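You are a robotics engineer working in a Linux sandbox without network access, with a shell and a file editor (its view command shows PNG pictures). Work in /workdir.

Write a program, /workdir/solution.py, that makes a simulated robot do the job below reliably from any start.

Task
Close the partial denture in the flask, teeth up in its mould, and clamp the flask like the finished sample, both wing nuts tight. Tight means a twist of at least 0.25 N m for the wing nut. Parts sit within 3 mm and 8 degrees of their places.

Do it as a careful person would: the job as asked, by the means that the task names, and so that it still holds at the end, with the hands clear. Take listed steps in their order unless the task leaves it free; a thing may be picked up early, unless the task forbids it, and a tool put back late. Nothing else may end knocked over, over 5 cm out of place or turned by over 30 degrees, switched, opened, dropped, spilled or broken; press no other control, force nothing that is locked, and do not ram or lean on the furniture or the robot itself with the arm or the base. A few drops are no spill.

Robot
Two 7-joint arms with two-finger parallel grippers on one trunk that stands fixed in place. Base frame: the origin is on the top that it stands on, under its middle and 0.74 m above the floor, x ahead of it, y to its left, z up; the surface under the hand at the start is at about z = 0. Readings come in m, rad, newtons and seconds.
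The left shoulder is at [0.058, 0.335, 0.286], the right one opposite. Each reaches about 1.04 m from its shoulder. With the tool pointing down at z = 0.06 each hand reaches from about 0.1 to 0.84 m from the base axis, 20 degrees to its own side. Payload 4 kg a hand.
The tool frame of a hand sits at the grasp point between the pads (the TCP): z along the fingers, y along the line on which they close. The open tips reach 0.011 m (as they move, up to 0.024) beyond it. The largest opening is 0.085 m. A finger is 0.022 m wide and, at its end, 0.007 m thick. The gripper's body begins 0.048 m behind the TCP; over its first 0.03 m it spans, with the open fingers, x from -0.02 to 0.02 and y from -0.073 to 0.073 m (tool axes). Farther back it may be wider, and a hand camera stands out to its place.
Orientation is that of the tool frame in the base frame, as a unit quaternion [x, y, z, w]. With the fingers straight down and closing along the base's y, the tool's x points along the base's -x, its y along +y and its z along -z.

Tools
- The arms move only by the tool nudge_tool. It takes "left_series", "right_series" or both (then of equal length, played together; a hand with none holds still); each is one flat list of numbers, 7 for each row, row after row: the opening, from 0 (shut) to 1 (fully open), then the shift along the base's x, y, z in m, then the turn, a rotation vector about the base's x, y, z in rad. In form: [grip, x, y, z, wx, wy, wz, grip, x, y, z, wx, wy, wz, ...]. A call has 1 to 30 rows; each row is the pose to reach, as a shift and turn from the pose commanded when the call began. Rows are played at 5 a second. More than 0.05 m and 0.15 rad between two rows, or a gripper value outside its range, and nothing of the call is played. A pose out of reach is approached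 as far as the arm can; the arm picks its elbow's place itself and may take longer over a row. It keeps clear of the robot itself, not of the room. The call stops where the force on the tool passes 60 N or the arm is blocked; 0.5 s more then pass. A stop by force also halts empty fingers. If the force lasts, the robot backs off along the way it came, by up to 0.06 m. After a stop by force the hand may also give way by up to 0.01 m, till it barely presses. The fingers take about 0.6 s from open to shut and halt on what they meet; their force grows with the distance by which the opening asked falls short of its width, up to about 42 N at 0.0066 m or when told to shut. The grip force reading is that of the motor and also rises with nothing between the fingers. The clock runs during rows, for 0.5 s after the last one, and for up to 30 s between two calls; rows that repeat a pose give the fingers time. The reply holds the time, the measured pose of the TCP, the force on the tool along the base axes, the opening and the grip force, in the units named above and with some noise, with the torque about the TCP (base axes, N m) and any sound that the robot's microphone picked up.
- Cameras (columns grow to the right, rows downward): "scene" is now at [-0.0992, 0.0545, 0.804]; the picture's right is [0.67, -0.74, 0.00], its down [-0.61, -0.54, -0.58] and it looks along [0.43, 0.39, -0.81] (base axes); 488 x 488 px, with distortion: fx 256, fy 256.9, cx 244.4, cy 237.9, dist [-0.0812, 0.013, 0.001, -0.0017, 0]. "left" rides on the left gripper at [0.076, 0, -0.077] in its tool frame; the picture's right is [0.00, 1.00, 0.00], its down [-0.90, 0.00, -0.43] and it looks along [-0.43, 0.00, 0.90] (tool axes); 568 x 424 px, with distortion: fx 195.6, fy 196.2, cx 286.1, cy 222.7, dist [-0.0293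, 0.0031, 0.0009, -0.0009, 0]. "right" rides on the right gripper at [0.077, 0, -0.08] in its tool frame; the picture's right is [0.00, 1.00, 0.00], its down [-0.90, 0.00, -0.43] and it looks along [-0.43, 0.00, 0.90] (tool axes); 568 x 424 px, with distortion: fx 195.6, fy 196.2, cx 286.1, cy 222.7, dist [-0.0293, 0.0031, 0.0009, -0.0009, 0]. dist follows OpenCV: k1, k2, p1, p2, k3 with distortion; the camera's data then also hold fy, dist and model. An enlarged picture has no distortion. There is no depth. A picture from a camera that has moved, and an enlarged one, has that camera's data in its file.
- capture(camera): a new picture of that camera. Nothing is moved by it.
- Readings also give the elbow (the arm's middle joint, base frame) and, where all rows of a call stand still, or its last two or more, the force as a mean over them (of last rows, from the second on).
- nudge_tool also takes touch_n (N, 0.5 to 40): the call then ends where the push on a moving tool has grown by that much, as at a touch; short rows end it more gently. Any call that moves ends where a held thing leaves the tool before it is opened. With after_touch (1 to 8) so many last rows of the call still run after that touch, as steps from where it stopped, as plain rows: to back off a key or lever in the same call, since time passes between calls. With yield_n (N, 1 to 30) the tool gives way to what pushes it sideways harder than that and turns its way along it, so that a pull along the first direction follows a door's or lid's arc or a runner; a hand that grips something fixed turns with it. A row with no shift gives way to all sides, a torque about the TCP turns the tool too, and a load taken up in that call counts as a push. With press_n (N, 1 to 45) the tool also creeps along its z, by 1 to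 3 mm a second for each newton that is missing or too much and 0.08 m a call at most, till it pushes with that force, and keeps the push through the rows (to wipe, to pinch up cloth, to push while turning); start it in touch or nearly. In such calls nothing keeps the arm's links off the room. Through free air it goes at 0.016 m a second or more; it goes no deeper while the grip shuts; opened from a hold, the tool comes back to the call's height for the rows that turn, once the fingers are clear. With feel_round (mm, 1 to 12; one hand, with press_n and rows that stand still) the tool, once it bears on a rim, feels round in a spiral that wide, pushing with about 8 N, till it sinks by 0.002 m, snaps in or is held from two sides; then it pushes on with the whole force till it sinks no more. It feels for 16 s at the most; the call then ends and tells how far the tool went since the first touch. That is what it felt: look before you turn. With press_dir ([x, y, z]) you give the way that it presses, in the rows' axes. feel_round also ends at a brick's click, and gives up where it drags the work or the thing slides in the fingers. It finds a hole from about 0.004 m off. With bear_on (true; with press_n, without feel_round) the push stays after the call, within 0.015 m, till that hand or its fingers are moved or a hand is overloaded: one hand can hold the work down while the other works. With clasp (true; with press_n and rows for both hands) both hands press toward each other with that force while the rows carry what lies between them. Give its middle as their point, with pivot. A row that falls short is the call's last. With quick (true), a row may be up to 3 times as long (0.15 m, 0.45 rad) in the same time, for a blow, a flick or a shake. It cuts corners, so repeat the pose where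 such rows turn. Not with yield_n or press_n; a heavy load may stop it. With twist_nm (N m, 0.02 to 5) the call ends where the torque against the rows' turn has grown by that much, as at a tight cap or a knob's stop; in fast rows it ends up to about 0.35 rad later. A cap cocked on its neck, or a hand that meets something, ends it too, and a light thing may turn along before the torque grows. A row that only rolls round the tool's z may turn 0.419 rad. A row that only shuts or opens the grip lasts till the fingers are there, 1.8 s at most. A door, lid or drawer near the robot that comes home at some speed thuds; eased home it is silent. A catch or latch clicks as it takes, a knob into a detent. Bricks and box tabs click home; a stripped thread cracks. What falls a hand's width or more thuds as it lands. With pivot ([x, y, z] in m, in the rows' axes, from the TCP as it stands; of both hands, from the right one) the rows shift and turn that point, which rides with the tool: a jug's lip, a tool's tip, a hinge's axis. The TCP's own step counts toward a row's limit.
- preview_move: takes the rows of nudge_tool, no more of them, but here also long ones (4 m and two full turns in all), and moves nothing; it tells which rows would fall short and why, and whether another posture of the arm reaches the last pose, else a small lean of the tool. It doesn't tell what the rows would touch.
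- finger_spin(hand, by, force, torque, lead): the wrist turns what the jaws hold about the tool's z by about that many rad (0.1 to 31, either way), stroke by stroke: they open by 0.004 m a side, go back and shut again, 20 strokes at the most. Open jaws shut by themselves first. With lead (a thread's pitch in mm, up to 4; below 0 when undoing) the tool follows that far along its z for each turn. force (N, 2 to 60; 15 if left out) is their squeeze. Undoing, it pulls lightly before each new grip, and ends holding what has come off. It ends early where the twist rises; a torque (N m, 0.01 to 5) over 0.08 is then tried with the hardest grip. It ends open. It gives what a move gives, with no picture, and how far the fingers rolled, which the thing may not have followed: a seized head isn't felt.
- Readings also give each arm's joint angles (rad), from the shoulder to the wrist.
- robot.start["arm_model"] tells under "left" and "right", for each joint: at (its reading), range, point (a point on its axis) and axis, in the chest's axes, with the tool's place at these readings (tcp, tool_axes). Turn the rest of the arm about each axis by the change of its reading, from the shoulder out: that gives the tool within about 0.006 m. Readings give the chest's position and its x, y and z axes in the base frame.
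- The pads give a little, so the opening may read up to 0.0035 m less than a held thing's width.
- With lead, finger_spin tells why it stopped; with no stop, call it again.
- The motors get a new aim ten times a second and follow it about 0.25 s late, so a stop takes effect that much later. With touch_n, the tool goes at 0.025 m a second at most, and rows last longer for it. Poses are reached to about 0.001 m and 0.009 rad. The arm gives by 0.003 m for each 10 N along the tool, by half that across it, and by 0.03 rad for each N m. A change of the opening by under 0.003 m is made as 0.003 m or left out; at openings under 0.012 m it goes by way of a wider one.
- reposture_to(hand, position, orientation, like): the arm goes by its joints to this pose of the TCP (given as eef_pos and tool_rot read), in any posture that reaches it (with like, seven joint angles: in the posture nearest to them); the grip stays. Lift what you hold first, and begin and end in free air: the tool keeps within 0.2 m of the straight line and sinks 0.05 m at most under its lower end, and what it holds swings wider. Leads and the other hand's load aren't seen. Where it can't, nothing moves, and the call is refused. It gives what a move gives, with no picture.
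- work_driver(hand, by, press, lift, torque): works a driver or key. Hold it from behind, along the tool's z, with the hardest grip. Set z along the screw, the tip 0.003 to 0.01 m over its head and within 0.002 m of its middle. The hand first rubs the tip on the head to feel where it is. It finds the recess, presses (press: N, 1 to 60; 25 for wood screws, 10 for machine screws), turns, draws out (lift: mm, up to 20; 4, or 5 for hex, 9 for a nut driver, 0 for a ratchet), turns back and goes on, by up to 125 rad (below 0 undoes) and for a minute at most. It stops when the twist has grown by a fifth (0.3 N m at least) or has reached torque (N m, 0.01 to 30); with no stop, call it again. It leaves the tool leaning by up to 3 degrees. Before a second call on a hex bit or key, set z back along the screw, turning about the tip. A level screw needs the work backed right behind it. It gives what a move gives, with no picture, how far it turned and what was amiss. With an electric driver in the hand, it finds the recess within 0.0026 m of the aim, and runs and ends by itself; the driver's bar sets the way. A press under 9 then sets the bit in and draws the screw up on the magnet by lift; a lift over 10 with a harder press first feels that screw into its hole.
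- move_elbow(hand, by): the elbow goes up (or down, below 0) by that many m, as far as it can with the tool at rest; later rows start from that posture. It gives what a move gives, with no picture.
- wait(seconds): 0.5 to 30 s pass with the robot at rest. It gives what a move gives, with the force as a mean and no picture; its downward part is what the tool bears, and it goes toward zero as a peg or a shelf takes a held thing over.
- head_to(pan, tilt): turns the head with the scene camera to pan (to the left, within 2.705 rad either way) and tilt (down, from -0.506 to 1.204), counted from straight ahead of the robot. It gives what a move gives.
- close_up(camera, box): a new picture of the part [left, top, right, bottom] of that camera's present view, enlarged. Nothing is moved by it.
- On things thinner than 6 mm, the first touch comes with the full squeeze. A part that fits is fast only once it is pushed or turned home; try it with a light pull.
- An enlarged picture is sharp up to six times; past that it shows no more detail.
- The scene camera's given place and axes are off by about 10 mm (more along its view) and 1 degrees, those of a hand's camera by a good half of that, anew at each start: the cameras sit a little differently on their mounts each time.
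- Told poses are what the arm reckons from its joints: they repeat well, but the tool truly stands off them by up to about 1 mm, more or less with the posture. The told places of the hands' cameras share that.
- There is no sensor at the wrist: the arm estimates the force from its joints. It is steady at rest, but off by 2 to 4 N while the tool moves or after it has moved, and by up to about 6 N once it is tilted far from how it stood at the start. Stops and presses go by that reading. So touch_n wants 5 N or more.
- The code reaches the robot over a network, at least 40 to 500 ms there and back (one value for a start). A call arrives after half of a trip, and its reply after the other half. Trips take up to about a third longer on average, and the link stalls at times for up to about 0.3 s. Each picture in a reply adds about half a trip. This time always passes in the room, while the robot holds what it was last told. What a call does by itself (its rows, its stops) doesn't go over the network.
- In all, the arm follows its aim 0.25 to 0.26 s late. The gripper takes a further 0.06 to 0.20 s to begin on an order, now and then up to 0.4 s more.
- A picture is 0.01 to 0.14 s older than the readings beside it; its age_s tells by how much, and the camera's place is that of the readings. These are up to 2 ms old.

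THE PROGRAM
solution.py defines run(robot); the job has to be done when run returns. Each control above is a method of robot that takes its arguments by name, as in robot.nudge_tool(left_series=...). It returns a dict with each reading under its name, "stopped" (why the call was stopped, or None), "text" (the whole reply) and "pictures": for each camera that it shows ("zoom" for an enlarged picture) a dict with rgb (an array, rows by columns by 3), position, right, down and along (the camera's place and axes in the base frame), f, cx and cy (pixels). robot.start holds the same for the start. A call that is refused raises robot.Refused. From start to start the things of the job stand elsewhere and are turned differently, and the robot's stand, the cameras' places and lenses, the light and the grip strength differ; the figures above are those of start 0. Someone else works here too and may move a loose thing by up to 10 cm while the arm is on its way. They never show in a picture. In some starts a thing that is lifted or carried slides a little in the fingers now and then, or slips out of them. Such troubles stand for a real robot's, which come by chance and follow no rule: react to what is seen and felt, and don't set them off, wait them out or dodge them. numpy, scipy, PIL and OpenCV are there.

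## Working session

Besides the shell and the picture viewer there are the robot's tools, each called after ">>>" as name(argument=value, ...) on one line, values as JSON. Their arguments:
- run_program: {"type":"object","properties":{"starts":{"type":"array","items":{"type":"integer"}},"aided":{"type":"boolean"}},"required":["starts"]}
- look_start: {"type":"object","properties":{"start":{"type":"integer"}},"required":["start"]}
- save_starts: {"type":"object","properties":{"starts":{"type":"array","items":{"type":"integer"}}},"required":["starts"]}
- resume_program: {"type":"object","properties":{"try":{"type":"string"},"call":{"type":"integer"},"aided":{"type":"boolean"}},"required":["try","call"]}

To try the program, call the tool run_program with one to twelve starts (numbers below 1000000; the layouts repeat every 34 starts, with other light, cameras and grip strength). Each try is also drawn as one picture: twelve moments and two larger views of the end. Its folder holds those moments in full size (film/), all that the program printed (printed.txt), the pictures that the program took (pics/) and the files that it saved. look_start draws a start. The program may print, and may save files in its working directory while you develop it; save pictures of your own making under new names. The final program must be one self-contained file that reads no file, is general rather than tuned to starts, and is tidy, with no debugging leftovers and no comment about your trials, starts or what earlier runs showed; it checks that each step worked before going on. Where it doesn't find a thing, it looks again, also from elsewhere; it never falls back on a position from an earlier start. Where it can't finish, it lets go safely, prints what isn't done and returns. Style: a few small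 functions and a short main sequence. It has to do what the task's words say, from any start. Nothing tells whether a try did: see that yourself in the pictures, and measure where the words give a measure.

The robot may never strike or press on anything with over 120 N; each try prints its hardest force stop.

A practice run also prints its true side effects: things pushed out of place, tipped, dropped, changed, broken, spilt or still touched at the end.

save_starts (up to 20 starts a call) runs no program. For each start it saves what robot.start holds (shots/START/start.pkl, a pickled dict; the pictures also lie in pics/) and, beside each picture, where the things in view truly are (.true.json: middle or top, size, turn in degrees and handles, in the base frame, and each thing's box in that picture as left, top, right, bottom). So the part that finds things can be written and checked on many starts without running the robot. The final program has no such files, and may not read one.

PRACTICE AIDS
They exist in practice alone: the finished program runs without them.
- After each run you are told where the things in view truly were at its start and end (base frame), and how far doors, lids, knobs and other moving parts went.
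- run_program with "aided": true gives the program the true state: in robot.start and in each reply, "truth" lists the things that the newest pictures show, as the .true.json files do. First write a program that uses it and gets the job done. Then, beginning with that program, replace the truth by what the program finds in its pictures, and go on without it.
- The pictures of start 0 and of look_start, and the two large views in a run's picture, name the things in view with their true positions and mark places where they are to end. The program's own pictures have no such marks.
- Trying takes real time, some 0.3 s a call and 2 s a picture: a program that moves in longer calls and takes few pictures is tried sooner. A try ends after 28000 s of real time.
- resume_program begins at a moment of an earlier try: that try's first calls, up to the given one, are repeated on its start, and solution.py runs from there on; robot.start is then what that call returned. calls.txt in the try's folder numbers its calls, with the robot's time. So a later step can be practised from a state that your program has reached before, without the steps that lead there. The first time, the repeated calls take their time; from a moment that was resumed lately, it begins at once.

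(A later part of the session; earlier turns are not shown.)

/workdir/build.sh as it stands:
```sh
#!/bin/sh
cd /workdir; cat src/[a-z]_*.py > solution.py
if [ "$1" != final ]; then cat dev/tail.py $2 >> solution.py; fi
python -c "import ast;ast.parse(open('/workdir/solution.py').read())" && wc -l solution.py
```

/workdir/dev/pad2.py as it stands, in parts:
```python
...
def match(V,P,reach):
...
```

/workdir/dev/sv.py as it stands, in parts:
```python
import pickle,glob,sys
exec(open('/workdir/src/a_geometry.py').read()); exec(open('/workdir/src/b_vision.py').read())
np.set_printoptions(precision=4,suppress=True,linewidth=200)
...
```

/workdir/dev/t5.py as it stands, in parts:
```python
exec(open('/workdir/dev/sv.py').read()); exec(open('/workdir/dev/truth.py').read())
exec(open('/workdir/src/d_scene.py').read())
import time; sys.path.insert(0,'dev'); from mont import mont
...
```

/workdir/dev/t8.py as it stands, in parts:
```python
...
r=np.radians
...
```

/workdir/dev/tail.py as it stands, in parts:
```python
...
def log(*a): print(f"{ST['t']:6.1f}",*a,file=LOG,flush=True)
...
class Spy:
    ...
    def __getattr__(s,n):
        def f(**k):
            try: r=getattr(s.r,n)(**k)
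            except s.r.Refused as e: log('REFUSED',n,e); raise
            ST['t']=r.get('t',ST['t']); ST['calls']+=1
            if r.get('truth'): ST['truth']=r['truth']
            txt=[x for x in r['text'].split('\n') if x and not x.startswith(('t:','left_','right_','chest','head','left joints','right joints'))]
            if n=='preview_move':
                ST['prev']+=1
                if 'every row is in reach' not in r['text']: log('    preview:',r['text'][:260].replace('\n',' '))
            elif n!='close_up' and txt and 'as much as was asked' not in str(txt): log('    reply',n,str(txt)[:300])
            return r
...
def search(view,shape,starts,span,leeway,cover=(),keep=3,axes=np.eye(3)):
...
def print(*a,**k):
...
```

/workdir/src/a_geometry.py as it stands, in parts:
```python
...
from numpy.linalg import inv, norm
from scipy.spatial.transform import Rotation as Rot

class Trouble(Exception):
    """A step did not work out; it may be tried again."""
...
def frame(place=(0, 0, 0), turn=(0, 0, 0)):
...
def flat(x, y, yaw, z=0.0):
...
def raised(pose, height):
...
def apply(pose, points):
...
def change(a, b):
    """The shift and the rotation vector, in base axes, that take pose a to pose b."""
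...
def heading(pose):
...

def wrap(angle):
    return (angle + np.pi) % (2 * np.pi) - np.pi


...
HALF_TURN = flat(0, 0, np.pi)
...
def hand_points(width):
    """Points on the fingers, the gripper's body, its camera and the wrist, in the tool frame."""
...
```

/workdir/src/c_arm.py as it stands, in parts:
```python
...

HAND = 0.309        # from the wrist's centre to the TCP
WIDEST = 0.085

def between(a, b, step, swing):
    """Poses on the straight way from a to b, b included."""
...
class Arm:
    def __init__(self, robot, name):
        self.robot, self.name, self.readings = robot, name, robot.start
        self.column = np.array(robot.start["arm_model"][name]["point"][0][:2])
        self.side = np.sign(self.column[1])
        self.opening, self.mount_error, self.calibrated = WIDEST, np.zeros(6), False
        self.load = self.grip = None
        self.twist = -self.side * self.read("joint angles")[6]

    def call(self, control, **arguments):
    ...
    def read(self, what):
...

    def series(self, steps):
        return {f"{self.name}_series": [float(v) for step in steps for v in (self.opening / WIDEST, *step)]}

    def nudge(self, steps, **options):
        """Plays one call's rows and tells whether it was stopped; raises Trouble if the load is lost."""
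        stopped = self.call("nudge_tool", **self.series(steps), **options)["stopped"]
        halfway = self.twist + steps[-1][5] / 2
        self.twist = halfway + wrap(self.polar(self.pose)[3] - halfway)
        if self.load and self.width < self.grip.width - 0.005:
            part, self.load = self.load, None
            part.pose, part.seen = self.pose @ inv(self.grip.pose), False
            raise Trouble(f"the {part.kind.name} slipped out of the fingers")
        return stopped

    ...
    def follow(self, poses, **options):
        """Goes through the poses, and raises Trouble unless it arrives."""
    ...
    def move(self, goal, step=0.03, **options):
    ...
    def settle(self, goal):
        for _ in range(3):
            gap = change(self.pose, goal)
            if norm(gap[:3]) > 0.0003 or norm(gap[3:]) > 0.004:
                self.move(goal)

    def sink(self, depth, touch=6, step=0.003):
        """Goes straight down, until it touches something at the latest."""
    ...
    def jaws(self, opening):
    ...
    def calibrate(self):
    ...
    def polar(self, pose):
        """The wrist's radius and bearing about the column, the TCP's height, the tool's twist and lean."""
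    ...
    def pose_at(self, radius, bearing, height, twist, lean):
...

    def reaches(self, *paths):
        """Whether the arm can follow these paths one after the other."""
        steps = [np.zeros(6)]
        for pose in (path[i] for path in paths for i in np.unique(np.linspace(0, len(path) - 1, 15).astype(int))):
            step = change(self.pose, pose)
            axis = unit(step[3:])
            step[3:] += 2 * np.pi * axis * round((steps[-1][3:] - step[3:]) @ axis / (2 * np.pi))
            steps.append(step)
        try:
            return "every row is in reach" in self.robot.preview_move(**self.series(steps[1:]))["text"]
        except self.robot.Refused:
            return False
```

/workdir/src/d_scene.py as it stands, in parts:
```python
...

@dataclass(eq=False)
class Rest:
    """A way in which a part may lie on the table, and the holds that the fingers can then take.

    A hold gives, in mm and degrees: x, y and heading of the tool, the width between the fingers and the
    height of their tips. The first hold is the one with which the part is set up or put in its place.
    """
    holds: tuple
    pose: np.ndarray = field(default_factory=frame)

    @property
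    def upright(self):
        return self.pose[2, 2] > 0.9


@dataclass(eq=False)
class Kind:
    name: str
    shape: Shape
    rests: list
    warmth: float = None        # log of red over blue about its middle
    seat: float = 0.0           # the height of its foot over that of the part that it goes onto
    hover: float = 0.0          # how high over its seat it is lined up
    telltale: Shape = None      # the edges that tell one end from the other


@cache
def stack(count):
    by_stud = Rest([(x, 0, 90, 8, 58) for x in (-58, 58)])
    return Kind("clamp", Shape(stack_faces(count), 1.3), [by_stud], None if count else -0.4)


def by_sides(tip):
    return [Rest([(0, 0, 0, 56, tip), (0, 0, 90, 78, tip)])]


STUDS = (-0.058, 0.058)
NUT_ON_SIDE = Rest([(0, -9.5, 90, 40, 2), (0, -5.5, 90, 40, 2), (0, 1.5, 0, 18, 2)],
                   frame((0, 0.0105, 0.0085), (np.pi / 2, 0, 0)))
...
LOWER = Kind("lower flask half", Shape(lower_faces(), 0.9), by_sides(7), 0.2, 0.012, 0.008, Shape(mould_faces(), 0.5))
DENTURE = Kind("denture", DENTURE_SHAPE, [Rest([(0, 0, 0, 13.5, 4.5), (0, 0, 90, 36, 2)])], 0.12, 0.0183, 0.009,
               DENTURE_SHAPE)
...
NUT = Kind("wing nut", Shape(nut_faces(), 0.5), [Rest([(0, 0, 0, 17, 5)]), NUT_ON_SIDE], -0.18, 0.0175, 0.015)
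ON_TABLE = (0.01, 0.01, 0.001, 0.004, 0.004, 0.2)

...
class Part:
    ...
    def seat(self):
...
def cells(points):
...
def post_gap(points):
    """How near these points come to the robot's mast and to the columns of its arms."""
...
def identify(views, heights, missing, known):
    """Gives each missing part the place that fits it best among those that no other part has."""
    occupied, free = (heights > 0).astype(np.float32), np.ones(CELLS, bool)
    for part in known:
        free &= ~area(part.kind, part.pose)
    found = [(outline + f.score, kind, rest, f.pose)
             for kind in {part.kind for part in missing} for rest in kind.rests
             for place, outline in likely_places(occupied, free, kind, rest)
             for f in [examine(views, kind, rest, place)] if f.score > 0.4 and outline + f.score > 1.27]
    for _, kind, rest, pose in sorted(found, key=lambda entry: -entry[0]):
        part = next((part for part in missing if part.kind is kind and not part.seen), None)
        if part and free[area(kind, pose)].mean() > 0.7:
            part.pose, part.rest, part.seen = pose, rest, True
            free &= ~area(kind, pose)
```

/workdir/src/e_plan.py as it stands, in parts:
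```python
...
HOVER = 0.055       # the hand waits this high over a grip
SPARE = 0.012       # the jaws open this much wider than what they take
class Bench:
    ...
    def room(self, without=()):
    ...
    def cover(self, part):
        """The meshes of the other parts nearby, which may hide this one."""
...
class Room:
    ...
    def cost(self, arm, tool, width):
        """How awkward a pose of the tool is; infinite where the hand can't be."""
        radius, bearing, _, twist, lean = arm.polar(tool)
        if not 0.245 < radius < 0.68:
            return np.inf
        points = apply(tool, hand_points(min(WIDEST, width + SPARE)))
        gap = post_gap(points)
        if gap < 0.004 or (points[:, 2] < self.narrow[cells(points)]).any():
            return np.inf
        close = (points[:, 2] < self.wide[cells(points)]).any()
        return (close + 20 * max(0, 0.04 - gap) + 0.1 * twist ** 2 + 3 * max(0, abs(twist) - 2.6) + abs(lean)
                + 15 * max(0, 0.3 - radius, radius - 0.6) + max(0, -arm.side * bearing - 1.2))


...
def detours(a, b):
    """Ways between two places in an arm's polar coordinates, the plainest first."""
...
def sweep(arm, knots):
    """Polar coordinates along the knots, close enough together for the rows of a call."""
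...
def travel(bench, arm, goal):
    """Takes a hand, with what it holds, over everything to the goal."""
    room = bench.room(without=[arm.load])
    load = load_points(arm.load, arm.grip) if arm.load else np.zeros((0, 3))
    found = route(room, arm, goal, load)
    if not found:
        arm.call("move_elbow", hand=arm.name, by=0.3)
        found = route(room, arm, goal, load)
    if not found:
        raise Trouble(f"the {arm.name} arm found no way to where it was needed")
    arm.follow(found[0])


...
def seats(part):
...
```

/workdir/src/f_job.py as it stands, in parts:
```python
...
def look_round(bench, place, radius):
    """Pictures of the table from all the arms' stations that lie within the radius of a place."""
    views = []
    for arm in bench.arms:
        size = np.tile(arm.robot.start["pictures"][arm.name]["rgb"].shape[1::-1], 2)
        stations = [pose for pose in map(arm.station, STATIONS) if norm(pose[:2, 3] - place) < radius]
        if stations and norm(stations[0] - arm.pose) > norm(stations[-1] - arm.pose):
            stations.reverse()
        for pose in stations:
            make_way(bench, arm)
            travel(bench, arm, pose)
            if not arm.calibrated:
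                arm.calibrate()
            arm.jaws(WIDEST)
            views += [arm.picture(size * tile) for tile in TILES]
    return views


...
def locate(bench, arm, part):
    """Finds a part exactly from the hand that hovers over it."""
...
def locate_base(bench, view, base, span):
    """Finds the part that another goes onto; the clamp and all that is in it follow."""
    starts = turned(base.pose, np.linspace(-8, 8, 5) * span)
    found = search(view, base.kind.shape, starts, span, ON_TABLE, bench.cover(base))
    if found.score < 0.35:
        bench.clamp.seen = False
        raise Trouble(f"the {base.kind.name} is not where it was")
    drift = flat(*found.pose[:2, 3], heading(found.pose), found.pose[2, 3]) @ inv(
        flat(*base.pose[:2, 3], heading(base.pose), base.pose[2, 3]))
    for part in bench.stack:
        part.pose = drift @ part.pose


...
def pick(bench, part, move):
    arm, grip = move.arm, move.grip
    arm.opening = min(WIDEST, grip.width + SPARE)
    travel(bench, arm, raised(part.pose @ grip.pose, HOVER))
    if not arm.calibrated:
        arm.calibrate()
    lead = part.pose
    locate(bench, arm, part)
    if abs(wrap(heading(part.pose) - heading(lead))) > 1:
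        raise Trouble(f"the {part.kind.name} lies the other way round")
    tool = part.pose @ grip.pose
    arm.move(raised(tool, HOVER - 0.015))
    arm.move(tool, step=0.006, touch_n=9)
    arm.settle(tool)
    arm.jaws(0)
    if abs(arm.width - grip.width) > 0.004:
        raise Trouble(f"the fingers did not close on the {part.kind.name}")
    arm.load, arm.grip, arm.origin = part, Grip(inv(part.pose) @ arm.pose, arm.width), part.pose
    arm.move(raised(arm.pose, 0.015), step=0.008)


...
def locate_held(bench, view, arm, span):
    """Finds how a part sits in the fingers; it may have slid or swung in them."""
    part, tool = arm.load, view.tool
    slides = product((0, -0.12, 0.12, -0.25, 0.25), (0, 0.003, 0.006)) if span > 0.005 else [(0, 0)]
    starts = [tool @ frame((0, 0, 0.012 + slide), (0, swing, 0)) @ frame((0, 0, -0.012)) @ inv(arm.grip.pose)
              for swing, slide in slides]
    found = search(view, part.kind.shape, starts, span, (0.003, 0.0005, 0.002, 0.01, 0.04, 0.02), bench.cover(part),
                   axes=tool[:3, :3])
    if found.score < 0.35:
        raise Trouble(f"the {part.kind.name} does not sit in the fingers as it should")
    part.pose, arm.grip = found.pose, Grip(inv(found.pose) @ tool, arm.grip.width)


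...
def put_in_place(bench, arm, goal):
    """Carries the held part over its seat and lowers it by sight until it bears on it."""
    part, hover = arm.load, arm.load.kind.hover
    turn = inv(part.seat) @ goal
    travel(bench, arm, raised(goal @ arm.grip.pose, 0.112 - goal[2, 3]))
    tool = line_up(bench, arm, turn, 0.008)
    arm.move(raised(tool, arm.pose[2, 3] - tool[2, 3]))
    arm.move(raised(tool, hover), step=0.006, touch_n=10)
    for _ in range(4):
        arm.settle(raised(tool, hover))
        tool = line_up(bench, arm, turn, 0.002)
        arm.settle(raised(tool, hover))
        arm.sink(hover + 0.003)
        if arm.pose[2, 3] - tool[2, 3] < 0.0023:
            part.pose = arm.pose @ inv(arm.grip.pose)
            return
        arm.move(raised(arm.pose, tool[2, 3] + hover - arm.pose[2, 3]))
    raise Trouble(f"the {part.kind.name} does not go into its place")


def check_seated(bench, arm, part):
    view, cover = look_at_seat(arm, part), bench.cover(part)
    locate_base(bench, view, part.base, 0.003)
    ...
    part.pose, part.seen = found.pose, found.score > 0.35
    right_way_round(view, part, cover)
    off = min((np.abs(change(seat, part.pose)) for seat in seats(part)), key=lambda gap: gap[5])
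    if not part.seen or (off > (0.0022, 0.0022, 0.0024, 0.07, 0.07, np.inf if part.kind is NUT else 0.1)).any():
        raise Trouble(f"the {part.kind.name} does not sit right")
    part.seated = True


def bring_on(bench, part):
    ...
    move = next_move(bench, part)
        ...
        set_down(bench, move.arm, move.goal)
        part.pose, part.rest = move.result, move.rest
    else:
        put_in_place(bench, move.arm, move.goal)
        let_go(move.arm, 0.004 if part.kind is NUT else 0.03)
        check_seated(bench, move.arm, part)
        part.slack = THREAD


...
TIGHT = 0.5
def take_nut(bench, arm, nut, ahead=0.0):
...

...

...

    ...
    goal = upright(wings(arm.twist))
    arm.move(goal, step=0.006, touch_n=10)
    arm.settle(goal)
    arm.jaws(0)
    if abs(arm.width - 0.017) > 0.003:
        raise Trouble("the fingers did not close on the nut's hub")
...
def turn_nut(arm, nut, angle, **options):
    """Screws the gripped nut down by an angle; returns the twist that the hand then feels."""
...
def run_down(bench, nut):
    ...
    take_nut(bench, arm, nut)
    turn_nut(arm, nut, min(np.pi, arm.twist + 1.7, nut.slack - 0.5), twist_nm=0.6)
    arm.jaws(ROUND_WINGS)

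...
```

```bash
cd /workdir; python - <<'E'
def sub(p,*pairs):
    s=open(p).read()
    for a,b in zip(pairs[::2],pairs[1::2]):
        assert s.count(a)==1,(p,a,s.count(a)); s=s.replace(a,b)
    open(p,'w').write(s)
open('dev/ed.py','w').write('''def sub(p,*pairs):
    p='/workdir/src/'+p if '/' not in p else p
    s=open(p).read()
    for a,b in zip(pairs[::2],pairs[1::2]):
        assert s.count(a)==1,(p,a,s.count(a)); s=s.replace(a,b)
    open(p,'w').write(s)
def fn(p,name,new):
    """replace a top-level def/class (or method, if new is indented) by name"""
    import re
    p='/workdir/src/'+p if '/' not in p else p
    s=open(p).read(); ind=re.match(' *',new.lstrip('\\n')).group() if new.strip() else ''
    m=re.search(r'^(?:%s@.*\\n)*%s(?:def|class) %s\\b.*\\n(?:(?:%s .*)?\\n)*'%(ind,ind,name,ind),s,re.M); assert m,name
    tail=m.group()[len(m.group().rstrip('\\n')):]
    open(p,'w').write(s[:m.start()]+(new.strip('\\n')+tail if new.strip() else '')+s[m.end():])
''')
exec(open('dev/ed.py').read())
sub('c_arm.py','''HAND = 0.309        # from the wrist's centre to the TCP
''','''UPPER_ARM, FOREARM, HAND = 0.421, 0.314, 0.309      # the hand reaches from the wrist's centre to the TCP
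''',
'''        self.column = np.array(robot.start["arm_model"][name]["point"][0][:2])
''','''        self.model = {key: np.array(value) for key, value in robot.start["arm_model"][name].items()}
        self.chest = frame(robot.start["chest position"])
        self.column = self.model["point"][0, :2]
''',
'''        self.twist = -self.side * self.read("joint angles")[6]
''','',
'''    def series(self, steps):''','''    @property
    def joints(self):
        return np.array(self.read("joint angles"))

    @property
    def twist(self):
        return self.wound(self.pose, self.joints)

    def wound(self, pose, joints):
        """The tool's twist, not wrapped but counted as the last joint counts."""
        near = -self.side * joints[6]
        return near + wrap(self.polar(pose)[3] - near)

    def series(self, steps):''',
'''        halfway = self.twist + steps[-1][5] / 2
        self.twist = halfway + wrap(self.polar(self.pose)[3] - halfway)
''','',
'''        for _ in range(3):
            gap = change(self.pose, goal)
            if norm(gap[:3]) > 0.0003 or norm(gap[3:]) > 0.004:''','''        for _ in range(2):
            gap = change(self.pose, goal)
            if norm(gap[:3]) > 0.0004 or norm(gap[3:]) > 0.008:''',
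'''    def reaches(self, *paths):''','''    def wrist_angles(self, pose):
        """The last three joints' angles for this pose, with the elbow at its highest."""
        x, y, z = apply(inv(self.chest) @ pose, (0, 0, -HAND)) - (*self.column, 0)
        reach = norm((x, y, z))
        bent = np.arccos(np.clip((reach ** 2 + FOREARM ** 2 - UPPER_ARM ** 2) / (2 * reach * FOREARM), -1, 1))
        m = (frame(turn=(0, -np.arccos(z / reach) - bent, 0)) @ flat(0, 0, -np.arctan2(y, x)) @ pose @ HALF_TURN)
        return np.arctan2(m[1, 2], m[0, 2]), np.arccos(np.clip(m[2, 2], -1, 1)), np.arctan2(m[2, 1], -m[2, 0])

    def foresee(self, joints, path):
        """Joint angles and elbow heights along a path, for the least motion of the joints."""
        model, result = self.model, []
        tool = frame(model["tcp"], Rot.from_matrix(model["tool_axes"].T).as_rotvec())
        for pose in path:
            for _ in range(2):
                turns = Rot.from_rotvec(model["axis"] * (joints - model["at"])[:, None]).as_matrix()
                link, points, axes = self.chest.copy(), np.zeros((7, 3)), np.zeros((7, 3))
                for i, (turn, point) in enumerate(zip(turns, model["point"])):
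                    points[i], axes[i] = apply(link, point), link[:3, :3] @ model["axis"][i]
                    link[:3] = np.c_[link[:3, :3] @ turn, apply(link, point - turn @ point)]
                jacobian = np.c_[np.cross(axes, (link @ tool)[:3, 3] - points), axes]
                joints = joints + jacobian @ np.linalg.solve(jacobian.T @ jacobian + 1e-4 * np.eye(6), change(link @ tool, pose))
            result.append(np.r_[joints, points[3, 2]])
        return np.array(result)

    def raise_elbow(self):
        """Brings the elbow back up if it has swung out to a side."""
        bearing = self.polar(self.pose)[1]
        if abs((self.read("elbow")[:2] - self.column) @ (-np.sin(bearing), np.cos(bearing))) > 0.12:
            self.call("move_elbow", hand=self.name, by=0.3)

    def reaches(self, *paths):''')
sub('e_plan.py','''        radius, bearing, _, twist, lean = arm.polar(tool)
        if not 0.245 < radius < 0.68:
            return np.inf
''','''        radius, bearing, _, _, lean = arm.polar(tool)
        if not 0.245 < radius < 0.68:
            return np.inf
        swivel, bend, twist = np.abs(arm.wrist_angles(tool))
        if bend > 2 or (abs(lean) > 0.15 and (bend < 0.3 or swivel > 1.9)):
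            return np.inf
''','''        return (close + 20 * max(0, 0.04 - gap) + 0.1 * twist ** 2 + 3 * max(0, abs(twist) - 2.6) + abs(lean)
''','''        return (close + 20 * max(0, 0.04 - gap) + 0.1 * twist ** 2 + 3 * max(0, twist - 2.6) + abs(lean) + 0.1 * swivel
''')
fn('e_plan.py','route','''
@dataclass
class Route:
    path: list
    joints: np.ndarray      # at its end


def path_over(room, arm, knots, start, goal, load):
    """Poses along the knots, high enough for the hand; a load is kept as low as the things below allow."""
    body, line = np.vstack([hand_points(arm.opening), load]), sweep(arm, knots)
    points = np.array([apply(arm.pose_at(*p), body) for p in line])
    needed = line[:, 2] + (room.generous[cells(points)] + 0.015 - points[..., 2]).max(1)
    line[:, 2] = maximum_filter1d(needed, 3) if len(load) else np.maximum(line[:, 2], needed.max())
    poses = [arm.pose_at(*p) for p in line]
    if post_gap(np.array([apply(pose, body) for pose in poses[1:]])) < 0.002:
        return None
    corners = [start, poses[0], *poses, poses[-1], goal]
    return [pose for a, b in zip(corners, corners[1:]) for pose in between(a, b, 0.045, 0.14)]


def route(room, arm, goal, load=np.zeros((0, 3)), before=None):
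    """A way to the goal over all that is in between, on which the arm keeps a good posture; or None.

    It starts where the arm is or, to plan ahead, at the end of the route given as before.
    """
    start, joints = (before.path[-1], before.joints) if before else (arm.pose, arm.joints)
    a, b = arm.polar(start), arm.polar(goal)
    a[3] = arm.wound(start, joints)
    twists = sorted((t for t in b[3] + np.array([0, -2, 2]) * np.pi if abs(t) < 3.7), key=lambda t: abs(t - a[3]) + 2 * abs(t))
    for knots in (way for ways in zip(*[detours(a, np.r_[b[:3], t, b[4]]) for t in twists]) for way in ways):
        path = path_over(room, arm, knots, start, goal, load)
        if path:
            postures = arm.foresee(joints, path)
            if (postures[:, 5].min() > min(0.06, joints[5] - 0.03) and postures[:, 7].min() > 0.36
                    and arm.reaches(*([before.path] if before else []), path)):
                return Route(path, postures[-1, :7])
    return None
''')
sub('e_plan.py','    arm.follow(found[0])','    arm.follow(found.path)')
sub('a_geometry.py','from scipy.spatial','from scipy.ndimage import maximum_filter1d\nfrom scipy.spatial')
sub('d_scene.py','Rest([(0, 0, 0, 13.5, 4.5), (0, 0, 90, 36, 2)])','Rest([(6, 0, 0, 10, 8), (0, 0, 90, 36, 2)])',
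 'ON_TABLE = (0.01, 0.01, 0.001, 0.004, 0.004, 0.2)','ON_TABLE = (0.01, 0.01, 0.0002, 0.002, 0.002, 0.2)',
 '''            part.pose, part.rest, part.seen = pose, rest, True''','''            part.pose, part.rest, part.seen, part.lead = levelled(pose @ inv(rest.pose)) @ rest.pose, rest, True, 0.0''')
sub('a_geometry.py','def wrap(angle):','''def levelled(pose, height=0.0):
    return flat(*pose[:2, 3], heading(pose), height)


def wrap(angle):''')
sub('f_job.py','''    drift = flat(*found.pose[:2, 3], heading(found.pose), found.pose[2, 3]) @ inv(
        flat(*base.pose[:2, 3], heading(base.pose), base.pose[2, 3]))
''','''    drift = levelled(found.pose) @ inv(levelled(base.pose))
''','''    lead = part.pose
    locate(bench, arm, part)
    if abs(wrap(heading(part.pose) - heading(lead))) > 1:
''','''    expected = part.pose
    locate(bench, arm, part)
    if norm(change(expected, part.pose)[3:]) > 1:
''','''    arm.opening = min(WIDEST, grip.width + SPARE)
    travel(bench, arm, raised(part.pose @ grip.pose, HOVER))
    if not arm.calibrated:
        arm.calibrate()
''','''    if not arm.calibrated:
        arm.calibrate()
    arm.opening = min(WIDEST, grip.width + SPARE)
    travel(bench, arm, raised(part.pose @ grip.pose, HOVER))
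''','''    arm.move(raised(tool, HOVER - 0.015))
''','''    arm.move(raised(tool, HOVER - 0.025))
''','''    found = search(view, part.kind.shape, starts, span, (0.003, 0.0005, 0.002, 0.01, 0.04, 0.02), bench.cover(part),
                   axes=tool[:3, :3])
''','''    found = search(view, part.kind.shape, starts, span, (0.003, 0.0005, 0.0003, 0.01, 0.04, 0.02), bench.cover(part),
                   axes=tool[:3, :3])
''','''    slides = product((0, -0.12, 0.12, -0.25, 0.25), (0, 0.003, 0.006)) if span > 0.005 else [(0, 0)]''',
'''    slides = product((0, -0.12, 0.12, -0.25, 0.25), (0, 0.002, 0.004, 0.006)) if span > 0.005 else [(0, 0)]''',
'''        arm.sink(hover + 0.003)
        if arm.pose[2, 3] - tool[2, 3] < 0.0023:
            part.pose = arm.pose @ inv(arm.grip.pose)
            return
''','''        for touch in (6, 12):
            arm.sink(arm.pose[2, 3] - tool[2, 3] + 0.003, touch)
            if arm.pose[2, 3] - tool[2, 3] < 0.3 * hover:
                part.pose = arm.pose @ inv(arm.grip.pose)
                return
''','''    off = min((np.abs(change(seat, part.pose)) for seat in seats(part)), key=lambda gap: gap[5])
    if not part.seen or (off > (0.0022, 0.0022, 0.0024, 0.07, 0.07, np.inf if part.kind is NUT else 0.1)).any():
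        raise Trouble(f"the {part.kind.name} does not sit right")
    part.seated = True
''','''    seat = min(seats(part), key=lambda seat: abs(change(seat, part.pose)[5]))
    allowed = (0.0025, 0.0025, 0.003, 0.07, 0.07, np.inf if part.kind is NUT else 0.1)
    if not part.seen or (np.abs(change(seat, part.pose)) > allowed).any():
        raise Trouble(f"the {part.kind.name} does not sit right")
    part.pose, part.seated = levelled(part.pose, seat[2, 3]), True
''','''        part.pose, part.rest = move.result, move.rest
''','''        part.pose, part.rest = move.result, move.rest
        if abs(move.arm.polar(move.arm.pose)[4]) > 0.15:
            travel(bench, move.arm, move.arm.pose_at(0.42, *move.arm.polar(move.arm.pose)[1:2], 0.2, 0, 0))
        move.arm.raise_elbow()
''','''    arm.move(goal, step=0.006, touch_n=10)
    arm.settle(goal)
    arm.jaws(0)
    if abs(arm.width - 0.017)''','''    if arm.pose[2, 3] > goal[2, 3] + 0.008:
        arm.move(raised(goal, arm.pose[2, 3] - goal[2, 3]))
        arm.move(goal, step=0.006, touch_n=10)
    arm.settle(goal)
    arm.jaws(0)
    if abs(arm.width - 0.017)''',
'''    turn_nut(arm, nut, min(np.pi, arm.twist + 1.7, nut.slack - 0.5), twist_nm=0.6)
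''','''    if turn_nut(arm, nut, min(np.pi, arm.twist + 1.7, nut.slack - 0.5), twist_nm=0.6) > TIGHT:
        nut.slack = 0.0
''')
E
./build.sh dev; sed -i 's/^for k0,k1,q0.*/for k0,k1,q0 in (((.5,r(38),.12,r(-107),0),(.29,r(0),.12,r(-62),r(70)),(-44,41,-8,93,7,47,102)),):/' dev/t8.py; cat >> dev/t8.py <<'E'
import time; path=[a.pose_at(*p) for p in line]; t=time.time(); F=a.foresee(r(q0),path); print(time.time()-t,len(path),np.degrees(F[-1,:7]),F[-1,7]*1e3,np.degrees(a.wrist_angles(path[4])))
E
python dev/t8.py | tail -1; grep -n "preview_move\|class R\|def " dev/t7.py | head -20
```

```text
1558 solution.py
0.006500244140625 16 [-121.  105.  -85.  134.  -35.  -35.  136.] 181.67930723556313 [-25.  48. 113.]
6:def setup(k,robot=None):
```

```bash
cd /workdir; python - <<'E'
exec(open('dev/ed.py').read())
sub('f_job.py','''        if abs(move.arm.polar(move.arm.pose)[4]) > 0.15:
            travel(bench, move.arm, move.arm.pose_at(0.42, *move.arm.polar(move.arm.pose)[1:2], 0.2, 0, 0))
        move.arm.raise_elbow()
''','')
sub('e_plan.py','    arm.follow(found.path)','    arm.follow(found.path)\n    arm.raise_elbow()')
sub('c_arm.py','''        bearing = self.polar(self.pose)[1]
        if abs((self.read("elbow")[:2] - self.column) @ (-np.sin(bearing), np.cos(bearing))) > 0.12:''','''        _, bearing, _, _, lean = self.polar(self.pose)
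        if abs(lean) < 0.15 and abs((self.read("elbow")[:2] - self.column) @ (-np.sin(bearing), np.cos(bearing))) > 0.14:''')
sub('dev/tail.py',"""            txt=[x for""","""            if 'left the tool' in r['text']: log('LOST',[(t['name'][-8:],t['centre'],t['tilt']) for t in r.get('truth',[]) if any(n in t['name'] for n in ('flask','nut','bar','dent'))])
            txt=[x for""")
E
./build.sh dev
```

```text
1557 solution.py
```

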